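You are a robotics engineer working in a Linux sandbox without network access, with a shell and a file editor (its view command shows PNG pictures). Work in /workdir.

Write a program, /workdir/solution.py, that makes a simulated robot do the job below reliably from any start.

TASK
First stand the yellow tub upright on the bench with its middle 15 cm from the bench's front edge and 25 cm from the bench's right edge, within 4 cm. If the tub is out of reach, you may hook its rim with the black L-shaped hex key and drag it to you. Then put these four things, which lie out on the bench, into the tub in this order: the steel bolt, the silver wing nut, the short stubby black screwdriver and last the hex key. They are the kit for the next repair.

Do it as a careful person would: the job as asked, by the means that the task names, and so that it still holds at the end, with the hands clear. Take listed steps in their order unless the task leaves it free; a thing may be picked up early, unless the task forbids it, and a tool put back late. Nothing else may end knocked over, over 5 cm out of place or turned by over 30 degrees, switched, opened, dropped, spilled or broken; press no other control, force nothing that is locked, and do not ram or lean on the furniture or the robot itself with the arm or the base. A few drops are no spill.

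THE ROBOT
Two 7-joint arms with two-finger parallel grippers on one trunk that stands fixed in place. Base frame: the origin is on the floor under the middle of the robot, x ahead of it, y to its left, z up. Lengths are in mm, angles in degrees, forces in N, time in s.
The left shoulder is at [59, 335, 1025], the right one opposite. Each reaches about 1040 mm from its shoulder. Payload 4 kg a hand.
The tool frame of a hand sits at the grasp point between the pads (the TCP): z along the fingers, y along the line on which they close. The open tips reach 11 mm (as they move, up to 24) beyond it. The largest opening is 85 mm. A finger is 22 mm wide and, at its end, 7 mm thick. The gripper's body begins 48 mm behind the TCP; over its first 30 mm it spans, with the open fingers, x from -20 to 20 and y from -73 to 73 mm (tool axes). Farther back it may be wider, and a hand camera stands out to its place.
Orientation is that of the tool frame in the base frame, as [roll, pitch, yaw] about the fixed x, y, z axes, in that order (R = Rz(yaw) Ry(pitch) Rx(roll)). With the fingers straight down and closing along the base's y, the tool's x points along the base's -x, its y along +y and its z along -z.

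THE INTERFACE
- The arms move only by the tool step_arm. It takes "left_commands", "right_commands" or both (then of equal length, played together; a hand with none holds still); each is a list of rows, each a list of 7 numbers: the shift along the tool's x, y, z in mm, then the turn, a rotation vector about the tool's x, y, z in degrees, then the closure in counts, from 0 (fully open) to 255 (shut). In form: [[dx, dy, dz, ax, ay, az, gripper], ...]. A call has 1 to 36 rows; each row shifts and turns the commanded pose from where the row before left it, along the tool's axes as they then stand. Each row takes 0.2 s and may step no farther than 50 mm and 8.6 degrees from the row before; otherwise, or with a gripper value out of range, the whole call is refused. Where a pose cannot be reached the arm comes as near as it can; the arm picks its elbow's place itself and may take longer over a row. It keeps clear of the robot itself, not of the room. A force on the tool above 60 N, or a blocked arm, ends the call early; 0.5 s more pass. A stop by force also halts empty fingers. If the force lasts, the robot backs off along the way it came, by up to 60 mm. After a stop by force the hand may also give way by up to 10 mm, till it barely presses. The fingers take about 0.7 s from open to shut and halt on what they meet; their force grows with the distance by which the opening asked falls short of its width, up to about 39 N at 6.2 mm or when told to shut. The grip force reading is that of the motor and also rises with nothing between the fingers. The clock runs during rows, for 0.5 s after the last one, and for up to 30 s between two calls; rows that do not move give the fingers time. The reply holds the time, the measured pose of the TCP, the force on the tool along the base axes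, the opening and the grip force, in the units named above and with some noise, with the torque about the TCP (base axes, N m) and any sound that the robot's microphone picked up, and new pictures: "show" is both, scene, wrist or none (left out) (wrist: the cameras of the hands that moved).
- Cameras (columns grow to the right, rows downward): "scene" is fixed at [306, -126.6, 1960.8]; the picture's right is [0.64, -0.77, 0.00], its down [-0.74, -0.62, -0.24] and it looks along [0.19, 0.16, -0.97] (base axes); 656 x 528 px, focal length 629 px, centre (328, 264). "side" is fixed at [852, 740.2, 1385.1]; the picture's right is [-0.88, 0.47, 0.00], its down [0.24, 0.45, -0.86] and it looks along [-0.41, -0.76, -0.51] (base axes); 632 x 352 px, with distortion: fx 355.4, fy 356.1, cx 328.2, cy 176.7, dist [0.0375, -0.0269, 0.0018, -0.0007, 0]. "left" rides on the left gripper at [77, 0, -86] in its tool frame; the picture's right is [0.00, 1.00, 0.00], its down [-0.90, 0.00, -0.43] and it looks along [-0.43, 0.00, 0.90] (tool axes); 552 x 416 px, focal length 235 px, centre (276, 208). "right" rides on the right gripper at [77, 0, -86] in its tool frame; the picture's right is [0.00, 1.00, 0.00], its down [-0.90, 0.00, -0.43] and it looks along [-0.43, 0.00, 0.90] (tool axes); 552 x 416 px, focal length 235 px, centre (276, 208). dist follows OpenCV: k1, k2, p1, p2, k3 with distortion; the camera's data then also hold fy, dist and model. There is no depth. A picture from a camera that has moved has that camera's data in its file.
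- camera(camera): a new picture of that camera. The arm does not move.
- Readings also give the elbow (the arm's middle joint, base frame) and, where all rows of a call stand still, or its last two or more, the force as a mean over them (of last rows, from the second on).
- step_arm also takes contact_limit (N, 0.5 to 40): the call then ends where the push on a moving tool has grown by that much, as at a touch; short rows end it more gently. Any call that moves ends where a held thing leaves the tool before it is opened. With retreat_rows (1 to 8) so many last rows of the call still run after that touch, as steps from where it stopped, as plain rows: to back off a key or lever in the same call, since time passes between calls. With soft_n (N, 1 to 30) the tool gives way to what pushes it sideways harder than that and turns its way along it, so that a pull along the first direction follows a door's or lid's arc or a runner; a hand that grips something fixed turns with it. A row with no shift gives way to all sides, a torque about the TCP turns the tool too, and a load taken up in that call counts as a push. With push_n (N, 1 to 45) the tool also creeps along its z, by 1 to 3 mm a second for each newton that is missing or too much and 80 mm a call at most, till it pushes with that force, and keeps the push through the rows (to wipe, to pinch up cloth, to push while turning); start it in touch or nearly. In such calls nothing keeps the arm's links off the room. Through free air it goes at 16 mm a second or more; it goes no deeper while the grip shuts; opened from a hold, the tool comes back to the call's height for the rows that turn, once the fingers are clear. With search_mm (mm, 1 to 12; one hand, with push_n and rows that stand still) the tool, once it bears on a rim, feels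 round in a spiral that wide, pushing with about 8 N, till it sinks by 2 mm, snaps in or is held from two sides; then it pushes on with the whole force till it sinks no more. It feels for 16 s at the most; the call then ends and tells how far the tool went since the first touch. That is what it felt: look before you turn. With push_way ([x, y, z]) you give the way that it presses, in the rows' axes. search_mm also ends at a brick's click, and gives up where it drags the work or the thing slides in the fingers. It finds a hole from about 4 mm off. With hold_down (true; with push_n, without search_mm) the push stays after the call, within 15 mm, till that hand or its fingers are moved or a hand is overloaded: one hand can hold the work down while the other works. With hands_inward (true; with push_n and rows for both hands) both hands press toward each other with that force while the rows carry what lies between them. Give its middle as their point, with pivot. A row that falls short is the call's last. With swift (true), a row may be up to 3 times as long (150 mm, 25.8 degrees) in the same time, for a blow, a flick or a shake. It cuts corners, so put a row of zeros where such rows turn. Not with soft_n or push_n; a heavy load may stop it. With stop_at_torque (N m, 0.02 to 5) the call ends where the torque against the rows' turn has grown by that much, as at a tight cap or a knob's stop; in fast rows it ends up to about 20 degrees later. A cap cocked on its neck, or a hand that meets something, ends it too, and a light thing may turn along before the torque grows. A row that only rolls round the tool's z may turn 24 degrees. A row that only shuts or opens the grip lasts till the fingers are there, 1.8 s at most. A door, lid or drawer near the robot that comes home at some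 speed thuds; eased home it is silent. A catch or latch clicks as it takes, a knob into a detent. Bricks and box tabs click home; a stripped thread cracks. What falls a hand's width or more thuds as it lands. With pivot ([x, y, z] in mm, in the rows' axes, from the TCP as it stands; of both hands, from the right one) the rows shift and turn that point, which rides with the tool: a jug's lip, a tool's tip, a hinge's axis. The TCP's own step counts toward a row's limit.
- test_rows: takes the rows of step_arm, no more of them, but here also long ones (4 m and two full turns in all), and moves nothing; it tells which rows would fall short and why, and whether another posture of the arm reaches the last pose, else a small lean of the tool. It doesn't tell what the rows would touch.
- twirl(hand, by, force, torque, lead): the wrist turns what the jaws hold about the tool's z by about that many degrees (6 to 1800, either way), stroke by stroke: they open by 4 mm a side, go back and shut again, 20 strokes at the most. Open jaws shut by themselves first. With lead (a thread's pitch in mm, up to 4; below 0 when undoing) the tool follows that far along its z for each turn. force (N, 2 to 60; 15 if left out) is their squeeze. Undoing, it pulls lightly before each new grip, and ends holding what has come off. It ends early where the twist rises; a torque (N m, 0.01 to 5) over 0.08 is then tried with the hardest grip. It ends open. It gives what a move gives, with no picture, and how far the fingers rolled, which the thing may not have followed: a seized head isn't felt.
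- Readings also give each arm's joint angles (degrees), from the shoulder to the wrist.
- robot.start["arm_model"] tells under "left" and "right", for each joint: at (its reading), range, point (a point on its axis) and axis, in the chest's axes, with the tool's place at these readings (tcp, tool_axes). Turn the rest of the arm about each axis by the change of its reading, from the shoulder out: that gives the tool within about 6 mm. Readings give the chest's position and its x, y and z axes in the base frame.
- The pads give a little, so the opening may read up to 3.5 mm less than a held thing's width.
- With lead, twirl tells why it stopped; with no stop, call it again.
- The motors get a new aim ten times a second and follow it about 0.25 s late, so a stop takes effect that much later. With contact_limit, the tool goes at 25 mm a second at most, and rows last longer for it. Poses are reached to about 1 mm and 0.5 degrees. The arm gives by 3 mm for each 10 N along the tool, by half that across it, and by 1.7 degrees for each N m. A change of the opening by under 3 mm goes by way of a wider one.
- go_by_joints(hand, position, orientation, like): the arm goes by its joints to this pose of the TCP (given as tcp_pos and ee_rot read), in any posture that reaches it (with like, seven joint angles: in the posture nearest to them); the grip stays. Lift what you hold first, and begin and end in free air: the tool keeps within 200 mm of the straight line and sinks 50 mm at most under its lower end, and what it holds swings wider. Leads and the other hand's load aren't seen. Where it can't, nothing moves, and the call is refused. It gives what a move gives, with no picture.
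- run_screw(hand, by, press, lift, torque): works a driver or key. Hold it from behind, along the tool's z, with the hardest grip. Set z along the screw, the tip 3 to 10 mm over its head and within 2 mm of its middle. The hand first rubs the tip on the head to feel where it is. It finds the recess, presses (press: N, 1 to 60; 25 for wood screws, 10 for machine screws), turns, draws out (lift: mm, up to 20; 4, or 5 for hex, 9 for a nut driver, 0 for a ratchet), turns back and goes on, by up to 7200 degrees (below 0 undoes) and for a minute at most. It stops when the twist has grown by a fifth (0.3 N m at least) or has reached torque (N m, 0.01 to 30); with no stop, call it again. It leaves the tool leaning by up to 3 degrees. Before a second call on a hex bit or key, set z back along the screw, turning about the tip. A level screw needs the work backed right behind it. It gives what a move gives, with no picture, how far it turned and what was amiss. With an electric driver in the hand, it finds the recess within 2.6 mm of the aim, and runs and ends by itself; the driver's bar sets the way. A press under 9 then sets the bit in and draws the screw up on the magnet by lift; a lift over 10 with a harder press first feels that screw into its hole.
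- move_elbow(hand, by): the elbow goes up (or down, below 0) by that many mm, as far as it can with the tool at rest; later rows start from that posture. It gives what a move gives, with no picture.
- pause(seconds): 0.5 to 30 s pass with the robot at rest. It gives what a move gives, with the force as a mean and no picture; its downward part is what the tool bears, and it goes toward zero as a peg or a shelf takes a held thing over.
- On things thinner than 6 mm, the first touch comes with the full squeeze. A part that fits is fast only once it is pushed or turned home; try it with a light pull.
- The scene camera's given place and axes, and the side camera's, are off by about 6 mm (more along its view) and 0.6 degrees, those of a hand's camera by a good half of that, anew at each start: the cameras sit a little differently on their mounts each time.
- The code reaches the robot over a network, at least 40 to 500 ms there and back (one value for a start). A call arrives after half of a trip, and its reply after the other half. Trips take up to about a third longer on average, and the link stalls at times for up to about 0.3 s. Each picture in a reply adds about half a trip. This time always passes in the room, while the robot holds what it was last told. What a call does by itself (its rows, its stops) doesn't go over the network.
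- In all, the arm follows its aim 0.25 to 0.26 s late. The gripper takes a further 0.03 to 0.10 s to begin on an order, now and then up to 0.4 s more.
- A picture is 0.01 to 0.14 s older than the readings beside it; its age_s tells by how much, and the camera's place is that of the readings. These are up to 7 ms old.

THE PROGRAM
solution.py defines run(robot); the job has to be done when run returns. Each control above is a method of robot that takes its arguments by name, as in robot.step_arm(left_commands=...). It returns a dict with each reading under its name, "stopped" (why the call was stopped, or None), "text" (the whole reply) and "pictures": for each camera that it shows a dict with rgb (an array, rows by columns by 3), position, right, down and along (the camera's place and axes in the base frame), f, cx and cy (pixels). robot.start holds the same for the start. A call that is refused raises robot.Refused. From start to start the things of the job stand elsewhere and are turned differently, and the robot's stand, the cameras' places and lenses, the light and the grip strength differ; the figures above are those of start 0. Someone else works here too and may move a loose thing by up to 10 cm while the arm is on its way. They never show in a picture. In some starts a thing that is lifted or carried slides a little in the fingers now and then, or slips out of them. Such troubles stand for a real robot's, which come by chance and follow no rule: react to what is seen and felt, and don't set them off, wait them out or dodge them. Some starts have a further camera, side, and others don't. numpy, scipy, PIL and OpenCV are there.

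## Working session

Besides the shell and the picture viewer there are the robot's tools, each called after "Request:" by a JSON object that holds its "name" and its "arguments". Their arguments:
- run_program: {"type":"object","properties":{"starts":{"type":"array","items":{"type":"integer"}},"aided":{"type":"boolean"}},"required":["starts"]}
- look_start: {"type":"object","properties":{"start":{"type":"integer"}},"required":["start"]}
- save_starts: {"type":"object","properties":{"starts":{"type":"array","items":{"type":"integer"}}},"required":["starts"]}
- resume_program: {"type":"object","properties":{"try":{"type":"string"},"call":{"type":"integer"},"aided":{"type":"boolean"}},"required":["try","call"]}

Start 0 reads:
time: 0.0
left_tcp_pos: [428.4, 166.9, 1101.7]
left_ee_rot: [-179.9, 0.1, 180.0]
left_wrist_force: [0.0, -0.1, -0.6]
left_ft_torque: [-0.01, 0.01, -0.04]
left_gripper_width: 85.4
left_finger_force: 0.0
left_joint angles: [-10.4, 17.7, -47.6, 81.1, 13.0, 86.8, 143.4]
left_elbow: [179.1, 360.7, 1426.7]
right_tcp_pos: [318.8, -565.7, 1164.5]
right_ee_rot: [-180.0, 0.0, -180.0]
right_wrist_force: [0.7, -0.7, -0.5]
right_ft_torque: [-0.02, -0.02, 0.04]
right_gripper_width: 85.0
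right_finger_force: 0.1
right_joint angles: [-15.6, 4.8, 30.4, 80.3, -2.4, 95.5, -134.3]
right_elbow: [94.8, -347.5, 1446.0]
chest position: [-0.0, -0.1, 1024.8]
chest axes: [[1.0, -0.0002, 0.0], [0.0002, 1.0, 0.0], [0.0, 0.0, 1.0]]
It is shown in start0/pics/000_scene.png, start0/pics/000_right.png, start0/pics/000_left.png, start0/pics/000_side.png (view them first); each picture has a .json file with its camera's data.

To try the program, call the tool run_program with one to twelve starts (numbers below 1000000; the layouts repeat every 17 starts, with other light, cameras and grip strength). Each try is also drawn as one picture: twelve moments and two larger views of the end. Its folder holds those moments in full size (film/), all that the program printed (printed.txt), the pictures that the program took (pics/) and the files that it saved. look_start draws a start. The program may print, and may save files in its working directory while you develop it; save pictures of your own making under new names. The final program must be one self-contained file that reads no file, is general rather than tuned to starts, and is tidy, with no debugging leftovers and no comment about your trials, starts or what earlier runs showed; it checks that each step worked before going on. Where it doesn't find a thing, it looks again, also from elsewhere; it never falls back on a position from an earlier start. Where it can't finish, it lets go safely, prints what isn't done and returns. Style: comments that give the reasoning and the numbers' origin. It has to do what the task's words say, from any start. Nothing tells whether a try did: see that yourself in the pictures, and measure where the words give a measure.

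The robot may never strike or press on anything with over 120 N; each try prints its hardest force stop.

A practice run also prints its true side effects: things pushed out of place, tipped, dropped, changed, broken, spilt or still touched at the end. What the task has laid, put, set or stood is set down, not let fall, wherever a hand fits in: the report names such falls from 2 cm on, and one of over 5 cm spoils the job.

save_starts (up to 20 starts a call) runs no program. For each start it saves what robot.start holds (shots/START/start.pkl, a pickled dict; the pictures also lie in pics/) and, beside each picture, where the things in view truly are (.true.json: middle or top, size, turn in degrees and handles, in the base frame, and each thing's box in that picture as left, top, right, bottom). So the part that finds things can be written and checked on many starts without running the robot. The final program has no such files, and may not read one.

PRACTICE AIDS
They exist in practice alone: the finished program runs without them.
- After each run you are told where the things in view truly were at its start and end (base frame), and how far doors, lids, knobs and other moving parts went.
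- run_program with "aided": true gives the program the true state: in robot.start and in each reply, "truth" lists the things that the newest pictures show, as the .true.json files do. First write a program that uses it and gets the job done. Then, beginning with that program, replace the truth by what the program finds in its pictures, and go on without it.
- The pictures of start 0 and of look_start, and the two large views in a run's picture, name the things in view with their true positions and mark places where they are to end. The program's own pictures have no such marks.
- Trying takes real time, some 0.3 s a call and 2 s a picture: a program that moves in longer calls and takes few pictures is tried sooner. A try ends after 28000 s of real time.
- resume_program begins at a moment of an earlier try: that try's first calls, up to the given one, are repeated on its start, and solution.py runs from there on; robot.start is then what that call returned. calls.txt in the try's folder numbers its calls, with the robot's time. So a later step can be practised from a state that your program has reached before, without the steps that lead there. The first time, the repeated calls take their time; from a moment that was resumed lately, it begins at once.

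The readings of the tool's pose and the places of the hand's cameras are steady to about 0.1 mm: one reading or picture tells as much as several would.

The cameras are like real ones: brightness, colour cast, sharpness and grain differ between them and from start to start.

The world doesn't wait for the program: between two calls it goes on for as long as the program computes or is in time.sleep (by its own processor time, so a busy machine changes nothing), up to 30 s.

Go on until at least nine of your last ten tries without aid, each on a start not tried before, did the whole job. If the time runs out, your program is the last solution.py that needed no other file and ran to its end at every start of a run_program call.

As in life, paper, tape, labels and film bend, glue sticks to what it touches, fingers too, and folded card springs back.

```bash
cd /workdir; ls -laR . | head -50; cat start0/pics/*.json; nproc; free -g; python3 -c "import cv2, scipy, numpy; print(cv2.__version__, scipy.__version__, numpy.__version__)"; pip list 2>/dev/null
```

```text
.:
total 16
drwxr-xr-x  4 agent agent 4096 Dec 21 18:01 .
drwxr-xr-x 22 root  root  4096 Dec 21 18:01 ..
drwxr-xr-x  2 agent agent 4096 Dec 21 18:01 pics
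drwxr-xr-x  3 agent agent 4096 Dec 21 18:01 start0

./pics:
total 8
drwxr-xr-x 2 agent agent 4096 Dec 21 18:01 .
drwxr-xr-x 4 agent agent 4096 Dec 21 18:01 ..

./start0:
total 12
drwxr-xr-x 3 agent agent 4096 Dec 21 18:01 .
drwxr-xr-x 4 agent agent 4096 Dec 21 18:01 ..
drwxr-xr-x 2 agent agent 4096 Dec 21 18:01 pics

./start0/pics:
total 1380
drwxr-xr-x 2 agent agent   4096 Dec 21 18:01 .
drwxr-xr-x 3 agent agent   4096 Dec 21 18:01 ..
-rw-r--r-- 1 agent agent    195 Jan  1  1970 000_left.json
-rw-r--r-- 1 agent agent 293558 Jan  1  1970 000_left.png
-rw-r--r-- 1 agent agent    190 Jan  1  1970 000_right.json
-rw-r--r-- 1 agent agent 283360 Jan  1  1970 000_right.png
-rw-r--r-- 1 agent agent    197 Jan  1  1970 000_scene.json
-rw-r--r-- 1 agent agent 500306 Jan  1  1970 000_scene.png
-rw-r--r-- 1 agent agent    274 Jan  1  1970 000_side.json
-rw-r--r-- 1 agent agent 301259 Jan  1  1970 000_side.png
{"position": [352.3, 167.3, 1188.5], "right": [-0.0003, 1.0, -0.0011], "down": [0.9025, 0.0007, 0.4307], "along": [0.4307, -0.0008, -0.9024], "f": 235.4, "cx": 276.0, "cy": 208.0, "age_s": 0.116}{"position": [242.0, -566.0, 1251.2], "right": [-0.0003, 1.0, -0.0001], "down": [0.903, 0.0002, 0.4299], "along": [0.4299, 0.0, -0.903], "f": 235.4, "cx": 276.0, "cy": 208.0, "age_s": 0.123}{"position": [306.0, -126.6, 1960.8], "right": [0.6437, -0.7653, 0.0], "down": [-0.7426, -0.6246, -0.2418], "along": [0.1851, 0.1556, -0.9703], "f": 628.9, "cx": 328.0, "cy": 264.0, "age_s": 0.114}{"position": [852.0, 740.2, 1385.1], "right": [-0.8822, 0.4708, 0.0], "down": [0.2385, 0.4469, -0.8622], "along": [-0.406, -0.7607, -0.5066], "f": 355.4, "cx": 328.2, "cy": 176.7, "fy": 356.1, "dist": [0.0375, -0.0269, 0.0018, -0.0007, 0], "model": "radial", "age_s": 0.111}2
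               total        used        free      shared  buff/cache   available
Mem:               3           0           3           0           0           3
Swap:              0           0           0
4.12.0 1.16.1 2.3.5
```

View /workdir/start0/pics/000_scene.png

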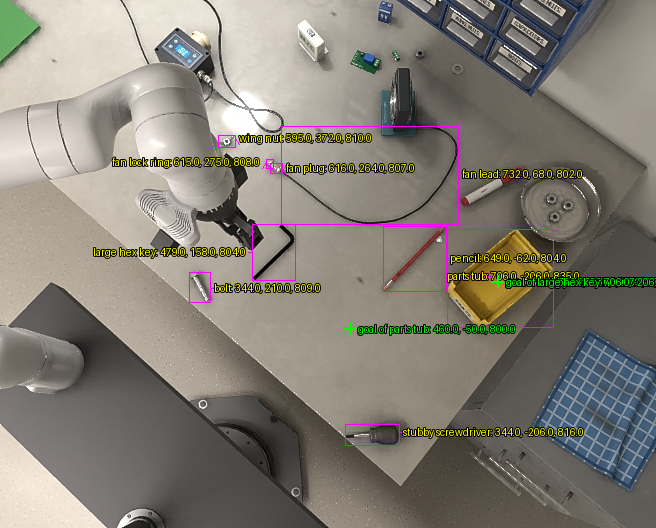

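View /workdir/start0/pics/000_right.png

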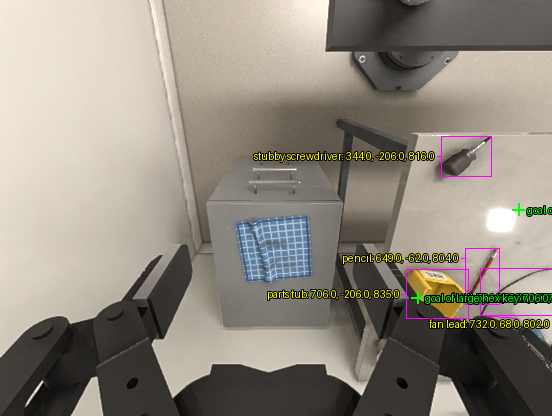

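View /workdir/start0/pics/000_left.png

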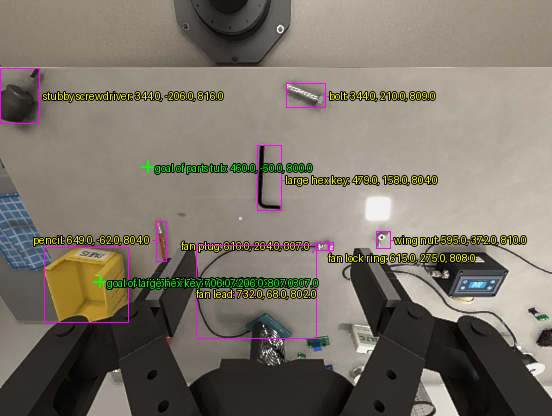

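View /workdir/start0/pics/000_side.png

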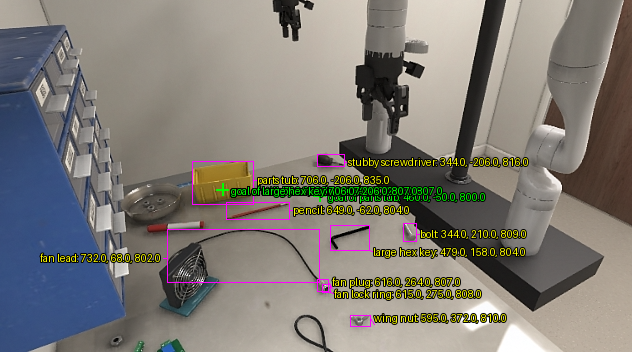

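Request:
{"name": "save_starts", "arguments": {"starts": [0,1,2,3,4,5,6,7,8,9,10,11,12,13,14,15,16]}}

```text
shots/0: start.pkl, pics/000_scene.true.json, pics/000_right.true.json, pics/000_left.true.json, pics/000_side.true.json
shots/1: start.pkl, pics/000_scene.true.json, pics/000_right.true.json, pics/000_left.true.json, pics/000_side.true.json
shots/2: start.pkl, pics/000_scene.true.json, pics/000_right.true.json, pics/000_left.true.json, pics/000_side.true.json
shots/3: start.pkl, pics/000_scene.true.json, pics/000_right.true.json, pics/000_left.true.json, pics/000_side.true.json
shots/4: start.pkl, pics/000_scene.true.json, pics/000_right.true.json, pics/000_left.true.json, pics/000_side.true.json
shots/5: start.pkl, pics/000_scene.true.json, pics/000_right.true.json, pics/000_left.true.json, pics/000_side.true.json
shots/6: start.pkl, pics/000_scene.true.json, pics/000_right.true.json, pics/000_left.true.json, pics/000_side.true.json
shots/7: start.pkl, pics/000_scene.true.json, pics/000_right.true.json, pics/000_left.true.json, pics/000_side.true.json
shots/8: start.pkl, pics/000_scene.true.json, pics/000_right.true.json, pics/000_left.true.json, pics/000_side.true.json
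shots/9: start.pkl, pics/000_scene.true.json, pics/000_right.true.json, pics/000_left.true.json, pics/000_side.true.json
shots/10: start.pkl, pics/000_scene.true.json, pics/000_right.true.json, pics/000_left.true.json, pics/000_side.true.json
shots/11: start.pkl, pics/000_scene.true.json, pics/000_right.true.json, pics/000_left.true.json, pics/000_side.true.json
shots/12: start.pkl, pics/000_scene.true.json, pics/000_right.true.json, pics/000_left.true.json, pics/000_side.true.json
shots/13: start.pkl, pics/000_scene.true.json, pics/000_right.true.json, pics/000_left.true.json, pics/000_side.true.json
shots/14: start.pkl, pics/000_scene.true.json, pics/000_right.true.json, pics/000_left.true.json, pics/000_side.true.json
shots/15: start.pkl, pics/000_scene.true.json, pics/000_right.true.json, pics/000_left.true.json, pics/000_side.true.json
shots/16: start.pkl, pics/000_scene.true.json, pics/000_right.true.json, pics/000_left.true.json, pics/000_side.true.json
```

```bash
cd /workdir; ls shots/0/pics; cat shots/0/pics/000_scene.true.json; echo; python3 -c "
import pickle
d=pickle.load(open('shots/0/start.pkl','rb'))
for k,v in d.items():
    if k=='pictures':
        for kk,vv in v.items(): print(kk,{a:(b if a!='rgb' else b.shape) for a,b in vv.items()})
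    else: print(k,':',v)
"
```

```text
000_left.json
000_left.png
000_left.true.json
000_right.json
000_right.png
000_right.true.json
000_scene.json
000_scene.png
000_scene.true.json
000_side.json
000_side.png
000_side.true.json
{"time_s": 0.0, "things": [{"name": "parts tub", "centre": [706.0, -206.0, 835.0], "size": [100.0, 160.0, 70.0], "yaw": -101.0, "tilt": 0, "foot_top_z": [800.0, 870.0], "handles": [[630.0, -192.0, 834.0]], "box": [447, 229, 553, 327]}, {"name": "bolt", "centre": [344.0, 210.0, 809.0], "size": [58.0, 20.0, 17.0], "yaw": -111.0, "tilt": 0, "foot_top_z": [800.0, 817.0], "box": [189, 272, 210, 302]}, {"name": "wing nut", "centre": [595.0, 372.0, 810.0], "size": [38.0, 12.0, 19.0], "yaw": 156.0, "tilt": 0, "foot_top_z": [800.0, 819.0], "box": [218, 135, 235, 147]}, {"name": "stubby screwdriver", "centre": [344.0, -206.0, 816.0], "size": [95.0, 36.0, 33.0], "yaw": 133.0, "tilt": 0, "foot_top_z": [800.0, 833.0], "handles": [[362.0, -225.0, 816.0]], "box": [345, 424, 399, 445]}, {"name": "large hex key", "centre": [479.0, 158.0, 804.0], "size": [114.0, 43.0, 7.0], "yaw": -4.0, "tilt": 0, "foot_top_z": [800.0, 807.0], "handles": [[466.0, 141.0, 804.0]], "box": [252, 224, 295, 280]}, {"name": "fan plug", "centre": [616.0, 264.0, 807.0], "size": [13.0, 14.0, 29.0], "yaw": 11.0, "tilt": 95, "foot_top_z": [796.0, 818.0], "box": [270, 163, 282, 173]}, {"name": "fan lock ring", "centre": [615.0, 275.0, 808.0], "handles": [[615.0, 275.0, 808.0]], "moves": "turns", "axis": [0.09, -0.99, -0.08], "pivot": [615.0, 280.0, 808.0], "now": 360.0, "shut_open": [0.0, 360.0], "box": [266, 159, 273, 168]}, {"name": "pencil", "centre": [649.0, -62.0, 804.0], "size": [172.0, 8.0, 8.0], "yaw": -4.0, "tilt": 0, "foot_top_z": [800.0, 808.0], "box": [383, 226, 446, 291]}, {"name":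 "fan lead", "centre": [732.0, 68.0, 802.0], "corners": [[894.0, 59.0, 803.0], [618.0, 252.0, 806.0], [628.0, 83.0, 802.0], [854.0, 0.0, 802.0]], "top_z": 806.0, "box": [281, 126, 458, 224]}]}
stopped : None
text : time: 0.0
left_tcp_pos: [428.4, 166.9, 1101.7]
left_ee_rot: [-179.9, 0.1, 180.0]
left_wrist_force: [0.0, -0.1, -0.6]
left_ft_torque: [-0.01, 0.01, -0.04]
left_gripper_width: 85.4
left_finger_force: 0.0
left_joint angles: [-10.4, 17.7, -47.6, 81.1, 13.0, 86.8, 143.4]
left_elbow: [179.1, 360.7, 1426.7]
right_tcp_pos: [318.8, -565.7, 1164.5]
right_ee_rot: [-180.0, 0.0, -180.0]
right_wrist_force: [0.7, -0.7, -0.5]
right_ft_torque: [-0.02, -0.02, 0.04]
right_gripper_width: 85.0
right_finger_force: 0.1
right_joint angles: [-15.6, 4.8, 30.4, 80.3, -2.4, 95.5, -134.3]
right_elbow: [94.8, -347.5, 1446.0]
chest position: [-0.0, -0.1, 1024.8]
chest axes: [[1.0, -0.0002, 0.0], [0.0002, 1.0, 0.0], [0.0, 0.0, 1.0]]
time : 0.0
left_tcp_pos : [428.4, 166.9, 1101.7]
left_ee_rot : [-179.9, 0.1, 180.0]
left_wrist_force : [0.0, -0.1, -0.6]
left_ft_torque : [-0.01, 0.01, -0.04]
left_gripper_width : 85.4
left_finger_force : 0.0
left_joint angles : [-10.4, 17.7, -47.6, 81.1, 13.0, 86.8, 143.4]
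left_elbow : [179.1, 360.7, 1426.7]
right_tcp_pos : [318.8, -565.7, 1164.5]
right_ee_rot : [-180.0, 0.0, -180.0]
right_wrist_force : [0.7, -0.7, -0.5]
right_ft_torque : [-0.02, -0.02, 0.04]
right_gripper_width : 85.0
right_finger_force : 0.1
right_joint angles : [-15.6, 4.8, 30.4, 80.3, -2.4, 95.5, -134.3]
right_elbow : [94.8, -347.5, 1446.0]
chest position : [-0.0, -0.1, 1024.8]
chest axes : [[1.0, -0.0002, 0.0], [0.0002, 1.0, 0.0], [0.0, 0.0, 1.0]]
scene {'position': array([ 306. , -126.6, 1960.8]), 'right': array([ 0.6437, -0.7653,  0.    ]), 'down': array([-0.7426, -0.6246, -0.2418]), 'along': array([ 0.1851,  0.1556, -0.9703]), 'f': 628.9, 'cx': 328.0, 'cy': 264.0, 'age_s': 0.114, 'rgb': (528, 656, 3)}
right {'position': array([ 242. , -566. , 1251.2]), 'right': array([-3.e-04,  1.e+00, -1.e-04]), 'down': array([9.030e-01, 2.000e-04, 4.299e-01]), 'along': array([ 0.4299,  0.    , -0.903 ]), 'f': 235.4, 'cx': 276.0, 'cy': 208.0, 'age_s': 0.123, 'rgb': (416, 552, 3)}
left {'position': array([ 352.3,  167.3, 1188.5]), 'right': array([-3.0e-04,  1.0e+00, -1.1e-03]), 'down': array([9.025e-01, 7.000e-04, 4.307e-01]), 'along': array([ 4.307e-01, -8.000e-04, -9.024e-01]), 'f': 235.4, 'cx': 276.0, 'cy': 208.0, 'age_s': 0.116, 'rgb': (416, 552, 3)}
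side {'position': array([ 852. ,  740.2, 1385.1]), 'right': array([-0.8822,  0.4708,  0.    ]), 'down': array([ 0.2385,  0.4469, -0.8622]), 'along': array([-0.406 , -0.7607, -0.5066]), 'f': 355.4, 'cx': 328.2, 'cy': 176.7, 'fy': 356.1, 'dist': array([ 0.0375, -0.0269,  0.0018, -0.0007,  0.    ]), 'model': 'radial', 'age_s': 0.111, 'rgb': (352, 632, 3)}
arm_model : {'left': {'at': [-10.41, 17.68, -47.64, 81.1, 12.97, 86.77, 143.43], 'range': [[-175.0, 175.0], [-126.0, 126.0], [-175.0, 175.0], [2.0, 145.0], [-175.0, 175.0], [-117.0, 117.0], [-175.0, 175.0]], 'point': [[60.0, 330.0, -128.4], [59.0, 335.3, 0.0], [120.7, 353.1, 200.4], [179.9, 359.6, 402.3], [343.5, 230.6, 392.3], [428.3, 167.4, 386.5], [428.4, 167.1, 219.1]], 'axis': [[0.0, 0.0, -1.0], [-0.1808, 0.9835, 0.0], [0.2988, 0.0549, 0.9527], [0.5706, 0.7899, -0.2245], [0.8019, -0.5949, -0.0548], [0.5958, 0.8032, -0.0003], [0.001, -0.0012, -1.0]], 'slides': [False, False, False, False, False, False, False], 'tcp': [428.5, 166.9, 77.0], 'tool_axes': [[-1.0, -0.0001, -0.001], [-0.0001, 1.0, -0.0012], [0.001, -0.0012, -1.0]]}, 'right': {'at': [-15.65, 4.82, 30.38, 80.29, -2.45, 95.55, -134.29], 'range': [[-175.0, 175.0], [-126.0, 126.0], [-175.0, 175.0], [2.0, 145.0], [-175.0, 175.0], [-117.0, 117.0], [-175.0, 175.0]], 'point': [[60.0, -330.0, -128.4], [58.6, -335.2, 0.0], [73.8, -346.1, 209.6], [95.4, -346.4, 419.0], [244.9, -490.5, 438.9], [318.6, -565.8, 449.1], [318.8, -565.7, 281.7]], 'axis': [[0.0, 0.0, 1.0], [0.2698, 0.9629, 0.0], [-0.0809, 0.0227, -0.9965], [0.718, 0.6947, -0.0425], [-0.695, 0.7124, -0.0967], [0.7158, 0.6983, 0.0], [-0.0001, 0.0, 1.0]], 'slides': [False, False, False, False, False, False, False], 'tcp': [318.8, -565.7, 139.6], 'tool_axes': [[-1.0, 0.0, -0.0001], [0.0, 1.0, 0.0], [0.0001, 0.0, -1.0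]]}}
```

```bash
cd /workdir; cat > summ.py <<'E'
import json,pickle,glob,sys,os
for s in map(int,sys.argv[1:]):
    d=pickle.load(open(f'shots/{s}/start.pkl','rb'))
    th={}
    for f in glob.glob(f'shots/{s}/pics/*.true.json'):
        for t in json.load(open(f))['things']:
            th.setdefault(t['name'],t).setdefault('cams',[]).append(f.split('_')[-1].split('.')[0])
    print('==',s,'L',d['left_tcp_pos'],d['left_ee_rot'],'R',d['right_tcp_pos'],d['right_ee_rot'],'chest',d['chest position'])
    for k,p in d['pictures'].items(): print('   cam',k,p['position'],p['along'],p['f'],p['rgb'].shape, p.get('dist'))
    for n,t in th.items():
        print('  ',n,t.get('centre'),t.get('size'),t.get('yaw'),t.get('tilt'),t.get('foot_top_z'),t.get('handles'),t['cams'])
E
python3 summ.py 0 1 2 3 4 5 6 7 8 9 10 11 12 13 14 15 16 | grep -v "fan l\|cam left\|cam right"
```

```text
== 0 L [428.4, 166.9, 1101.7] [-179.9, 0.1, 180.0] R [318.8, -565.7, 1164.5] [-180.0, 0.0, -180.0] chest [-0.0, -0.1, 1024.8]
   cam scene [ 306.  -126.6 1960.8] [ 0.1851  0.1556 -0.9703] 628.9 (528, 656, 3) None
   cam side [ 852.   740.2 1385.1] [-0.406  -0.7607 -0.5066] 355.4 (352, 632, 3) [ 0.0375 -0.0269  0.0018 -0.0007  0.    ]
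   parts tub [706.0, -206.0, 835.0] [100.0, 160.0, 70.0] -101.0 0 [800.0, 870.0] [[630.0, -192.0, 834.0]] ['side', 'scene', 'right', 'left']
   bolt [344.0, 210.0, 809.0] [58.0, 20.0, 17.0] -111.0 0 [800.0, 817.0] None ['side', 'scene', 'right', 'left']
   wing nut [595.0, 372.0, 810.0] [38.0, 12.0, 19.0] 156.0 0 [800.0, 819.0] None ['side', 'scene', 'right', 'left']
   stubby screwdriver [344.0, -206.0, 816.0] [95.0, 36.0, 33.0] 133.0 0 [800.0, 833.0] [[362.0, -225.0, 816.0]] ['side', 'scene', 'right', 'left']
   large hex key [479.0, 158.0, 804.0] [114.0, 43.0, 7.0] -4.0 0 [800.0, 807.0] [[466.0, 141.0, 804.0]] ['side', 'scene', 'right', 'left']
   fan plug [616.0, 264.0, 807.0] [13.0, 14.0, 29.0] 11.0 95 [796.0, 818.0] None ['side', 'scene', 'right', 'left']
   pencil [649.0, -62.0, 804.0] [172.0, 8.0, 8.0] -4.0 0 [800.0, 808.0] None ['side', 'scene', 'right', 'left']
== 1 L [348.8, 141.2, 1187.3] [180.0, 0.0, 180.0] R [303.4, -578.5, 1107.5] [-180.0, 0.0, -180.0] chest [-0.2, -0.0, 1024.9]
   cam scene [ 421.5 -239.4 1977.6] [ 0.0852  0.2574 -0.9625] 629.5 (528, 656, 3) None
   cam side [ 698.6  842.7 1288.7] [-0.3107 -0.8597 -0.4055] 407.8 (352, 632, 3) [ 0.0375 -0.0269  0.0018 -0.0007  0.    ]
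   parts tub [758.0, -255.0, 835.0] [100.0, 160.0, 70.0] 86.0 0 [800.0, 870.0] [[835.0, -261.0, 834.0]] ['side', 'scene', 'right', 'left']
   bolt [483.0, 80.0, 809.0] [58.0, 20.0, 17.0] -100.0 0 [800.0, 817.0] None ['side', 'scene', 'right', 'left']
   wing nut [543.0, 227.0, 810.0] [38.0, 12.0, 19.0] -64.0 0 [800.0, 819.0] None ['side', 'scene', 'right', 'left']
   stubby screwdriver [426.0, -202.0, 816.0] [95.0, 36.0, 33.0] 103.0 0 [800.0, 833.0] [[432.0, -227.0, 816.0]] ['side', 'scene', 'right', 'left']
   large hex key [418.0, 348.0, 804.0] [114.0, 43.0, 7.0] -60.0 0 [800.0, 807.0] [[397.0, 349.0, 804.0]] ['side', 'scene', 'right', 'left']
== 2 L [360.4, 107.4, 1187.7] [-180.0, 0.0, -180.0] R [408.3, -211.3, 1156.2] [179.9, 0.1, 180.0] chest [0.1, 0.1, 1024.7]
   cam scene [ 615.9 -181.8 1879.1] [-0.1397  0.1119 -0.9839] 497.4 (528, 656, 3) None
   cam side [ 234.7  825.8 1218.6] [ 0.1529 -0.9408 -0.3025] 466.4 (352, 632, 3) [ 0.0375 -0.0269  0.0018 -0.0007  0.    ]
   parts tub [746.0, -235.0, 835.0] [100.0, 160.0, 70.0] -91.0 0 [800.0, 870.0] [[669.0, -234.0, 834.0]] ['side', 'scene', 'right', 'left']
   bolt [574.0, 198.0, 809.0] [58.0, 20.0, 17.0] -86.0 0 [800.0, 817.0] None ['side', 'scene', 'right', 'left']
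   wing nut [386.0, 238.0, 810.0] [38.0, 12.0, 19.0] 133.0 0 [800.0, 819.0] None ['side', 'scene', 'right', 'left']
   stubby screwdriver [458.0, -216.0, 816.0] [95.0, 36.0, 33.0] -34.0 0 [800.0, 833.0] [[436.0, -202.0, 816.0]] ['side', 'scene', 'right', 'left']
   large hex key [454.0, 154.0, 804.0] [114.0, 43.0, 7.0] 28.0 0 [800.0, 807.0] [[452.0, 133.0, 804.0]] ['side', 'scene', 'right', 'left']
== 3 L [351.4, 134.5, 1184.7] [-180.0, 0.0, -180.0] R [310.4, -574.5, 1160.2] [-180.0, 0.0, -180.0] chest [0.0, 0.0, 1024.9]
   cam scene [ 621.   238.8 1918.9] [-0.226  -0.3451 -0.911 ] 478.5 (528, 656, 3) None
   cam side [ 702.4  767.2 1381.6] [-0.3081 -0.8212 -0.4804] 391.2 (352, 632, 3) [ 0.0375 -0.0269  0.0018 -0.0007  0.    ]
   parts tub [775.0, -203.0, 835.0] [100.0, 160.0, 70.0] -90.0 0 [800.0, 870.0] [[698.0, -203.0, 834.0]] ['side', 'scene', 'right', 'left']
   bolt [564.0, 97.0, 809.0] [58.0, 20.0, 17.0] 107.0 0 [800.0, 817.0] None ['side', 'scene', 'right', 'left']
   wing nut [408.0, 294.0, 810.0] [38.0, 12.0, 19.0] -143.0 0 [800.0, 819.0] None ['side', 'scene', 'right', 'left']
   stubby screwdriver [396.0, -235.0, 816.0] [95.0, 36.0, 33.0] 86.0 0 [800.0, 833.0] [[394.0, -261.0, 816.0]] ['side', 'scene', 'right', 'left']
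   large hex key [586.0, 232.0, 804.0] [114.0, 43.0, 7.0] -134.0 0 [800.0, 807.0] [[581.0, 252.0, 804.0]] ['side', 'scene', 'right', 'left']
== 4 L [409.1, 210.1, 1130.8] [-180.0, 0.0, -180.0] R [311.2, -570.1, 1107.0] [180.0, 0.0, -180.0] chest [0.0, 0.0, 1024.9]
   cam scene [ 800.3 -287.3 1946.3] [-0.2884  0.0886 -0.9534] 486.4 (528, 656, 3) None
   cam side [ 810.6  849.2 1157. ] [-0.3286 -0.9078 -0.2608] 440.9 (352, 632, 3) [ 0.0375 -0.0269  0.0018 -0.0007  0.    ]
   parts tub [779.0, -201.0, 835.0] [100.0, 160.0, 70.0] -61.0 0 [800.0, 870.0] [[712.0, -238.0, 834.0]] ['side', 'scene', 'right', 'left']
   bolt [421.0, 212.0, 809.0] [58.0, 20.0, 17.0] -47.0 0 [800.0, 817.0] None ['side', 'scene', 'right', 'left']
   wing nut [554.0, 188.0, 810.0] [38.0, 12.0, 19.0] -27.0 0 [800.0, 819.0] None ['side', 'scene', 'right', 'left']
   stubby screwdriver [519.0, -253.0, 816.0] [95.0, 36.0, 33.0] 39.0 0 [800.0, 833.0] [[499.0, -269.0, 816.0]] ['side', 'scene', 'right', 'left']
   large hex key [578.0, 314.0, 804.0] [114.0, 43.0, 7.0] -124.0 0 [800.0, 807.0] [[570.0, 333.0, 804.0]] ['side', 'scene', 'right', 'left']
   fan plug [666.0, 264.0, 807.0] [13.0, 14.0, 29.0] 11.0 95 [796.0, 818.0] None ['side', 'scene', 'right', 'left']
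== 5 L [408.6, 211.0, 1109.6] [180.0, 0.0, 180.0] R [414.3, -199.5, 1086.5] [179.9, 0.0, -180.0] chest [0.0, -0.2, 1025.0]
   cam scene [ 510.   131.  1911.3] [-0.0057 -0.0682 -0.9977] 482.2 (528, 656, 3) None
   cam side [ 993.9  770.3 1286.3] [-0.5703 -0.7269 -0.3826] 449.2 (352, 632, 3) [ 0.0375 -0.0269  0.0018 -0.0007  0.    ]
   parts tub [686.0, -190.0, 835.0] [100.0, 160.0, 70.0] -8.0 0 [800.0, 870.0] [[675.0, -266.0, 834.0]] ['side', 'scene', 'right', 'left']
   bolt [619.0, 224.0, 809.0] [58.0, 20.0, 17.0] 21.0 0 [800.0, 817.0] None ['side', 'scene', 'right', 'left']
   wing nut [536.0, 418.0, 810.0] [38.0, 12.0, 19.0] 32.0 0 [800.0, 819.0] None ['side', 'scene', 'right', 'left']
   stubby screwdriver [452.0, -216.0, 816.0] [95.0, 36.0, 33.0] -117.0 0 [800.0, 833.0] [[464.0, -193.0, 816.0]] ['side', 'scene', 'right', 'left']
   large hex key [459.0, 183.0, 804.0] [114.0, 43.0, 7.0] 177.0 0 [800.0, 807.0] [[471.0, 200.0, 804.0]] ['side', 'scene', 'right', 'left']
   fan plug [716.0, 264.0, 807.0] [13.0, 14.0, 29.0] 11.0 95 [796.0, 818.0] None ['side', 'scene', 'right', 'left']
== 6 L [419.2, 188.7, 1083.1] [-180.0, 0.0, -180.0] R [401.6, -224.1, 1098.6] [-180.0, 0.1, 180.0] chest [-0.0, 0.2, 1024.8]
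   cam scene [ 754.9  -20.2 1872.7] [-0.1273 -0.0114 -0.9918] 557.4 (528, 656, 3) None
   cam side [ 704.  -807.8 1256.1] [-0.0737  0.9378 -0.3393] 478.6 (352, 632, 3) [ 0.0375 -0.0269  0.0018 -0.0007  0.    ]
   parts tub [848.0, -176.0, 835.0] [100.0, 160.0, 70.0] 89.0 0 [800.0, 870.0] [[925.0, -177.0, 834.0]] ['side', 'scene', 'right', 'left']
   work bench None [1640.0, 740.0] -90.0 None None None ['side', 'scene', 'right', 'left']
   bolt [693.0, -77.0, 809.0] [58.0, 20.0, 17.0] -58.0 0 [800.0, 817.0] None ['side', 'scene', 'right', 'left']
   wing nut [517.0, 276.0, 810.0] [38.0, 12.0, 19.0] -107.0 0 [800.0, 819.0] None ['side', 'scene', 'right', 'left']
   stubby screwdriver [515.0, -149.0, 816.0] [95.0, 36.0, 33.0] 80.0 0 [800.0, 833.0] [[511.0, -175.0, 816.0]] ['side', 'scene', 'right', 'left']
   large hex key [630.0, 249.0, 804.0] [114.0, 43.0, 7.0] -164.0 0 [800.0, 807.0] [[636.0, 269.0, 804.0]] ['side', 'scene', 'right', 'left']
   fan plug [716.0, 314.0, 807.0] [13.0, 14.0, 29.0] 11.0 95 [796.0, 818.0] None ['side', 'scene', 'right', 'left']
== 7 L [366.9, 83.1, 1166.0] [180.0, 0.0, 180.0] R [282.6, -595.8, 1112.6] [180.0, 0.0, -180.0] chest [0.0, -0.0, 1024.7]
   cam scene [ 615.1 -130.9 1916.5] [-0.288  -0.0018 -0.9576] 389.7 (528, 656, 3) None
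   cam side [ 673.5 1019.1 1402.1] [-0.1994 -0.8992 -0.3895] 478.6 (352, 632, 3) [ 0.0375 -0.0269  0.0018 -0.0007  0.    ]
   parts tub [756.0, -230.0, 835.0] [100.0, 160.0, 70.0] -90.0 0 [800.0, 870.0] [[679.0, -230.0, 834.0]] ['side', 'scene', 'right', 'left']
   work bench None [1640.0, 740.0] -90.0 None None None ['side', 'scene', 'right', 'left']
   bolt [520.0, 213.0, 809.0] [58.0, 20.0, 17.0] -75.0 0 [800.0, 817.0] None ['side', 'scene', 'right', 'left']
   wing nut [386.0, 127.0, 810.0] [38.0, 12.0, 19.0] -61.0 0 [800.0, 819.0] None ['side', 'scene', 'right', 'left']
   stubby screwdriver [399.0, -286.0, 816.0] [95.0, 36.0, 33.0] 170.0 0 [800.0, 833.0] [[425.0, -291.0, 816.0]] ['side', 'scene', 'right', 'left']
   large hex key [599.0, 80.0, 804.0] [114.0, 43.0, 7.0] -114.0 0 [800.0, 807.0] [[588.0, 97.0, 804.0]] ['side', 'scene', 'right', 'left']
== 8 L [433.3, 153.9, 1088.8] [-179.9, 0.1, 180.0] R [404.8, -218.1, 1136.5] [180.0, 0.0, 180.0] chest [-0.0, -0.0, 1024.9]
   cam scene [ 865.9  230.4 2151.4] [-0.2952 -0.1994 -0.9344] 725.3 (528, 656, 3) None
   cam side [ 875.  -745.2 1306.8] [-0.3973  0.7908 -0.4657] 444.8 (352, 632, 3) [ 0.0375 -0.0269  0.0018 -0.0007  0.    ]
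   parts tub [758.0, -230.0, 835.0] [100.0, 160.0, 70.0] -90.0 0 [800.0, 870.0] [[681.0, -230.0, 834.0]] ['side', 'scene', 'right', 'left']
   work bench None [1640.0, 740.0] -90.0 None None None ['side', 'scene', 'right', 'left']
   bolt [646.0, -45.0, 809.0] [58.0, 20.0, 17.0] 104.0 0 [800.0, 817.0] None ['side', 'scene', 'right', 'left']
   wing nut [551.0, 277.0, 810.0] [38.0, 12.0, 19.0] 92.0 0 [800.0, 819.0] None ['side', 'scene', 'right', 'left']
   stubby screwdriver [415.0, -264.0, 816.0] [95.0, 36.0, 33.0] 33.0 0 [800.0, 833.0] [[393.0, -278.0, 816.0]] ['side', 'scene', 'right', 'left']
   large hex key [529.0, 158.0, 804.0] [114.0, 43.0, 7.0] -89.0 0 [800.0, 807.0] [[511.0, 169.0, 804.0]] ['side', 'scene', 'right', 'left']
   fan plug [666.0, 214.0, 807.0] [13.0, 14.0, 29.0] 11.0 95 [796.0, 818.0] None ['side', 'scene', 'right', 'left']
== 9 L [426.4, 172.0, 1135.1] [180.0, 0.0, 180.0] R [331.3, -178.3, 1177.9] [-180.0, 0.0, -180.0] chest [0.0, -0.0, 1024.7]
   cam scene [ 821.6 -157.5 1849.1] [-0.3268  0.13   -0.9361] 458.0 (528, 656, 3) None
   cam side [ 776.5 -847.9 1175.5] [-0.2395  0.9412 -0.2383] 478.6 (352, 632, 3) [ 0.0375 -0.0269  0.0018 -0.0007  0.    ]
   parts tub [762.0, -212.0, 835.0] [100.0, 160.0, 70.0] 104.0 0 [800.0, 870.0] [[837.0, -193.0, 834.0]] ['side', 'scene', 'right', 'left']
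   work bench None [1640.0, 740.0] -90.0 None None None ['side', 'scene', 'right', 'left']
   bolt [459.0, 64.0, 809.0] [58.0, 20.0, 17.0] -2.0 0 [800.0, 817.0] None ['side', 'scene', 'right', 'left']
   wing nut [397.0, 300.0, 810.0] [38.0, 12.0, 19.0] -122.0 0 [800.0, 819.0] None ['side', 'scene', 'right', 'left']
   stubby screwdriver [445.0, -254.0, 816.0] [95.0, 36.0, 33.0] 25.0 0 [800.0, 833.0] [[421.0, -265.0, 816.0]] ['side', 'scene', 'right', 'left']
   large hex key [446.0, 190.0, 804.0] [114.0, 43.0, 7.0] 175.0 0 [800.0, 807.0] [[459.0, 206.0, 804.0]] ['side', 'scene', 'right', 'left']
   fan plug [666.0, 264.0, 807.0] [13.0, 14.0, 29.0] 11.0 95 [796.0, 818.0] None ['side', 'scene', 'right', 'left']
== 10 L [347.1, 145.1, 1185.3] [180.0, 0.0, -180.0] R [310.9, -571.5, 1090.1] [180.0, 0.0, -180.0] chest [-0.0, 0.2, 1024.8]
   cam scene [ 7.9770e+02 -5.0000e-01  1.9196e+03] [-0.3011 -0.0307 -0.9531] 485.8 (528, 656, 3) None
   cam side [ 708.5  742.7 1354.2] [-0.2565 -0.8179 -0.515 ] 355.6 (352, 632, 3) [ 0.0375 -0.0269  0.0018 -0.0007  0.    ]
   parts tub [784.0, -215.0, 835.0] [100.0, 160.0, 70.0] 176.0 0 [800.0, 870.0] [[789.0, -138.0, 834.0]] ['side', 'scene', 'right', 'left']
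   bolt [776.0, 287.0, 809.0] [58.0, 20.0, 17.0] -173.0 0 [800.0, 817.0] None ['side', 'scene', 'right', 'left']
   wing nut [521.0, 271.0, 810.0] [38.0, 12.0, 19.0] 137.0 0 [800.0, 819.0] None ['side', 'scene', 'right', 'left']
   stubby screwdriver [454.0, -240.0, 816.0] [95.0, 36.0, 33.0] -103.0 0 [800.0, 833.0] [[460.0, -215.0, 816.0]] ['side', 'scene', 'right', 'left']
   large hex key [640.0, 135.0, 804.0] [114.0, 43.0, 7.0] -138.0 0 [800.0, 807.0] [[637.0, 155.0, 804.0]] ['side', 'scene', 'right', 'left']
== 11 L [428.8, 165.4, 1104.4] [180.0, 0.0, -180.0] R [429.0, -165.4, 1121.7] [-180.0, 0.0, 180.0] chest [0.1, -0.0, 1024.9]
   cam scene [ 659.7 -176.2 1852.6] [-0.1904  0.1662 -0.9675] 476.1 (528, 656, 3) None
   cam side [ 828.5 1082.  1461.2] [-0.3124 -0.8611 -0.4013] 478.6 (352, 632, 3) [ 0.0375 -0.0269  0.0018 -0.0007  0.    ]
   parts tub [710.0, -194.0, 835.0] [100.0, 160.0, 70.0] -16.0 0 [800.0, 870.0] [[688.0, -268.0, 834.0]] ['side', 'scene', 'right', 'left']
   bolt [461.0, 193.0, 809.0] [58.0, 20.0, 17.0] 166.0 0 [800.0, 817.0] None ['side', 'scene', 'right', 'left']
   wing nut [437.0, 249.0, 810.0] [38.0, 12.0, 19.0] -93.0 0 [800.0, 819.0] None ['side', 'scene', 'right', 'left']
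   stubby screwdriver [550.0, -204.0, 816.0] [95.0, 36.0, 33.0] 25.0 0 [800.0, 833.0] [[527.0, -215.0, 816.0]] ['side', 'scene', 'right', 'left']
   large hex key [374.0, 163.0, 804.0] [114.0, 43.0, 7.0] 109.0 0 [800.0, 807.0] [[394.0, 158.0, 804.0]] ['side', 'scene', 'right', 'left']
   fan plug [616.0, 264.0, 807.0] [13.0, 14.0, 29.0] 11.0 95 [796.0, 818.0] None ['side', 'scene', 'right', 'left']
   pencil [654.0, -62.0, 804.0] [172.0, 8.0, 8.0] -4.0 0 [800.0, 808.0] None ['side', 'scene', 'right', 'left']
== 12 L [366.4, 84.7, 1148.3] [-180.0, 0.0, 180.0] R [402.8, -221.5, 1156.0] [-180.0, 0.0, 180.0] chest [-0.1, 0.1, 1024.9]
   cam scene [ 517.  -218.3 1855.4] [-0.0638  0.1682 -0.9837] 624.2 (528, 656, 3) None
   cam side [ 116.9  713.3 1234.4] [ 0.3888 -0.8648 -0.3177] 464.8 (352, 632, 3) [ 0.0375 -0.0269  0.0018 -0.0007  0.    ]
   parts tub [731.0, -211.0, 835.0] [100.0, 160.0, 70.0] 89.0 0 [800.0, 870.0] [[808.0, -213.0, 834.0]] ['side', 'scene', 'right', 'left']
   bolt [621.0, 83.0, 809.0] [58.0, 20.0, 17.0] -100.0 0 [800.0, 817.0] None ['side', 'scene', 'right', 'left']
   wing nut [467.0, 203.0, 810.0] [38.0, 12.0, 19.0] -70.0 0 [800.0, 819.0] None ['side', 'scene', 'right', 'left']
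   stubby screwdriver [452.0, -296.0, 816.0] [95.0, 36.0, 33.0] 20.0 0 [800.0, 833.0] [[428.0, -305.0, 816.0]] ['side', 'scene', 'right', 'left']
   large hex key [384.0, 32.0, 804.0] [114.0, 43.0, 7.0] -104.0 0 [800.0, 807.0] [[370.0, 47.0, 804.0]] ['side', 'scene', 'right', 'left']
== 13 L [407.3, 213.5, 1106.8] [-180.0, 0.0, -180.0] R [314.7, -570.0, 1182.5] [-180.0, 0.0, 180.0] chest [-0.0, -0.2, 1024.8]
   cam scene [ 502.7 -283.5 2000.6] [ 0.0911  0.2683 -0.959 ] 650.9 (528, 656, 3) None
   cam side [1019.9  771.8 1303.5] [-0.4912 -0.7933 -0.3598] 472.2 (352, 632, 3) [ 0.0375 -0.0269  0.0018 -0.0007  0.    ]
   parts tub [864.0, -243.0, 835.0] [100.0, 160.0, 70.0] 66.0 0 [800.0, 870.0] [[934.0, -275.0, 835.0]] ['side', 'scene', 'right', 'left']
   bolt [616.0, 259.0, 809.0] [58.0, 20.0, 17.0] -77.0 0 [800.0, 817.0] None ['side', 'scene', 'right', 'left']
   wing nut [695.0, 168.0, 810.0] [38.0, 12.0, 19.0] 101.0 0 [800.0, 819.0] None ['side', 'scene', 'right', 'left']
   stubby screwdriver [461.0, -234.0, 816.0] [95.0, 36.0, 33.0] -139.0 0 [800.0, 833.0] [[481.0, -217.0, 816.0]] ['side', 'scene', 'right', 'left']
   large hex key [519.0, 312.0, 804.0] [114.0, 43.0, 7.0] 164.0 0 [800.0, 807.0] [[535.0, 325.0, 804.0]] ['side', 'scene', 'right', 'left']
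   fan plug [716.0, 264.0, 807.0] [13.0, 14.0, 29.0] 11.0 95 [796.0, 818.0] None ['side', 'scene', 'right', 'left']
== 14 L [348.1, 142.6, 1173.5] [180.0, 0.0, 180.0] R [332.0, -176.8, 1190.3] [-180.0, 0.0, 180.0] chest [0.0, -0.3, 1024.7]
   cam scene [ 580.7  -22.2 1927.6] [-0.0522  0.0724 -0.996 ] 457.2 (528, 656, 3) None
   cam side [ 662.4  932.4 1359.8] [-0.2016 -0.8688 -0.4522] 417.9 (352, 632, 3) [ 0.0375 -0.0269  0.0018 -0.0007  0.    ]
   parts tub [780.0, -176.0, 835.0] [100.0, 160.0, 70.0] 54.0 0 [800.0, 870.0] [[842.0, -221.0, 835.0]] ['side', 'scene', 'right', 'left']
   bolt [660.0, -34.0, 809.0] [58.0, 20.0, 17.0] 33.0 0 [800.0, 817.0] None ['side', 'scene', 'right', 'left']
   wing nut [569.0, 250.0, 810.0] [38.0, 12.0, 19.0] 42.0 0 [800.0, 819.0] None ['side', 'scene', 'right', 'left']
   stubby screwdriver [504.0, -194.0, 816.0] [95.0, 36.0, 33.0] -51.0 0 [800.0, 833.0] [[488.0, -174.0, 816.0]] ['side', 'scene', 'right', 'left']
   large hex key [501.0, 363.0, 804.0] [114.0, 43.0, 7.0] -124.0 0 [800.0, 807.0] [[493.0, 382.0, 804.0]] ['side', 'scene', 'right', 'left']
== 15 L [361.6, 104.4, 1154.3] [180.0, 0.0, 180.0] R [401.6, -223.9, 1114.7] [-180.0, 0.0, -180.0] chest [0.1, -0.1, 1024.8]
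   cam scene [ 569.9  119.5 1867.3] [-0.0822 -0.1475 -0.9856] 533.5 (528, 656, 3) None
   cam side [ 605.9  812.1 1197.1] [-0.2051 -0.9361 -0.2857] 463.4 (352, 632, 3) [ 0.0375 -0.0269  0.0018 -0.0007  0.    ]
   parts tub [768.0, -230.0, 835.0] [100.0, 160.0, 70.0] -90.0 0 [800.0, 870.0] [[691.0, -230.0, 834.0]] ['side', 'scene', 'right', 'left']
   bolt [408.0, -67.0, 809.0] [58.0, 20.0, 17.0] 91.0 0 [800.0, 817.0] None ['side', 'scene', 'right', 'left']
   wing nut [581.0, 174.0, 810.0] [38.0, 12.0, 19.0] -150.0 0 [800.0, 819.0] None ['side', 'scene', 'right', 'left']
   stubby screwdriver [471.0, -292.0, 816.0] [95.0, 36.0, 33.0] -62.0 0 [800.0, 833.0] [[459.0, -269.0, 816.0]] ['side', 'scene', 'right', 'left']
   large hex key [441.0, 203.0, 804.0] [114.0, 43.0, 7.0] -140.0 0 [800.0, 807.0] [[438.0, 224.0, 804.0]] ['side', 'scene', 'right', 'left']
   pencil [708.0, -112.0, 804.0] [172.0, 8.0, 8.0] -4.0 0 [800.0, 808.0] None ['side', 'scene', 'right', 'left']
== 16 L [540.2, -59.1, 1061.4] [-179.9, 0.1, 180.0] R [342.6, -532.1, 1133.1] [180.0, 0.0, 180.0] chest [0.2, -0.1, 1024.8]
   cam scene [ 686.3 -419.6 1898.1] [-0.3144  0.0114 -0.9492] 532.9 (528, 656, 3) None
   cam side [-300.1 -843.1 1299.1] [ 0.8548  0.3587 -0.3752] 478.6 (352, 632, 3) [ 0.0375 -0.0269  0.0018 -0.0007  0.    ]
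   parts tub [513.0, -767.0, 835.0] [100.0, 160.0, 70.0] -135.0 0 [800.0, 870.0] [[458.0, -713.0, 834.0]] ['side', 'scene', 'right', 'left']
   work bench None [1640.0, 740.0] -135.0 None None None ['side', 'scene', 'right', 'left']
   bolt [492.0, -383.0, 809.0] [58.0, 20.0, 17.0] -127.0 0 [800.0, 817.0] None ['side', 'scene', 'right', 'left']
   wing nut [571.0, -336.0, 810.0] [38.0, 12.0, 19.0] 135.0 0 [800.0, 819.0] None ['side', 'scene', 'right', 'left']
   stubby screwdriver [336.0, -644.0, 816.0] [95.0, 36.0, 33.0] -89.0 0 [800.0, 833.0] [[336.0, -618.0, 816.0]] ['side', 'scene', 'right', 'left']
   large hex key [553.0, -150.0, 804.0] [114.0, 43.0, 7.0] 157.0 0 [800.0, 807.0] [[570.0, -138.0, 804.0]] ['side', 'scene', 'right', 'left']
   fan plug [694.0, -319.0, 807.0] [13.0, 14.0, 29.0] -34.0 95 [796.0, 818.0] None ['side', 'scene', 'right', 'left']
   pencil [554.0, -641.0, 804.0] [172.0, 8.0, 8.0] -49.0 0 [800.0, 808.0] None ['side', 'scene', 'right', 'left']
   heater plug [885.0, -195.0, 832.0] [13.0, 14.0, 29.0] 59.0 90 [826.0, 839.0] None ['side', 'scene', 'right', 'left']
   heater lock ring [892.0, -188.0, 832.0] None None None None [[892.0, -188.0, 832.0]] ['side', 'scene', 'right', 'left']
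```

```bash
cd /workdir; cat > mont.py <<'E'
import pickle,sys,cv2,numpy as np
cam=sys.argv[1]; out=sys.argv[2]; ss=list(map(int,sys.argv[3:]))
ims=[]
for s in ss:
    d=pickle.load(open(f'shots/{s}/start.pkl','rb'))
    im=d['pictures'][cam]['rgb'][:,:,::-1].copy()
    cv2.putText(im,str(s),(5,25),0,0.9,(0,0,255),2)
    ims.append(im)
H=max(i.shape[0] for i in ims);W=max(i.shape[1] for i in ims)
n=3 if len(ims)>4 else 2
M=np.zeros((H*((len(ims)+n-1)//n),W*n,3),np.uint8)
for k,i in enumerate(ims): M[k//n*H:k//n*H+i.shape[0],k%n*W:k%n*W+i.shape[1]]=i
cv2.imwrite(out,M)
E
mkdir -p v; python3 mont.py scene v/a.png 0 1 2 3 4 5; python3 mont.py scene v/b.png 6 7 8 9 10 11; python3 mont.py scene v/c.png 12 13 14 15 16
```

```text
(no output)
```

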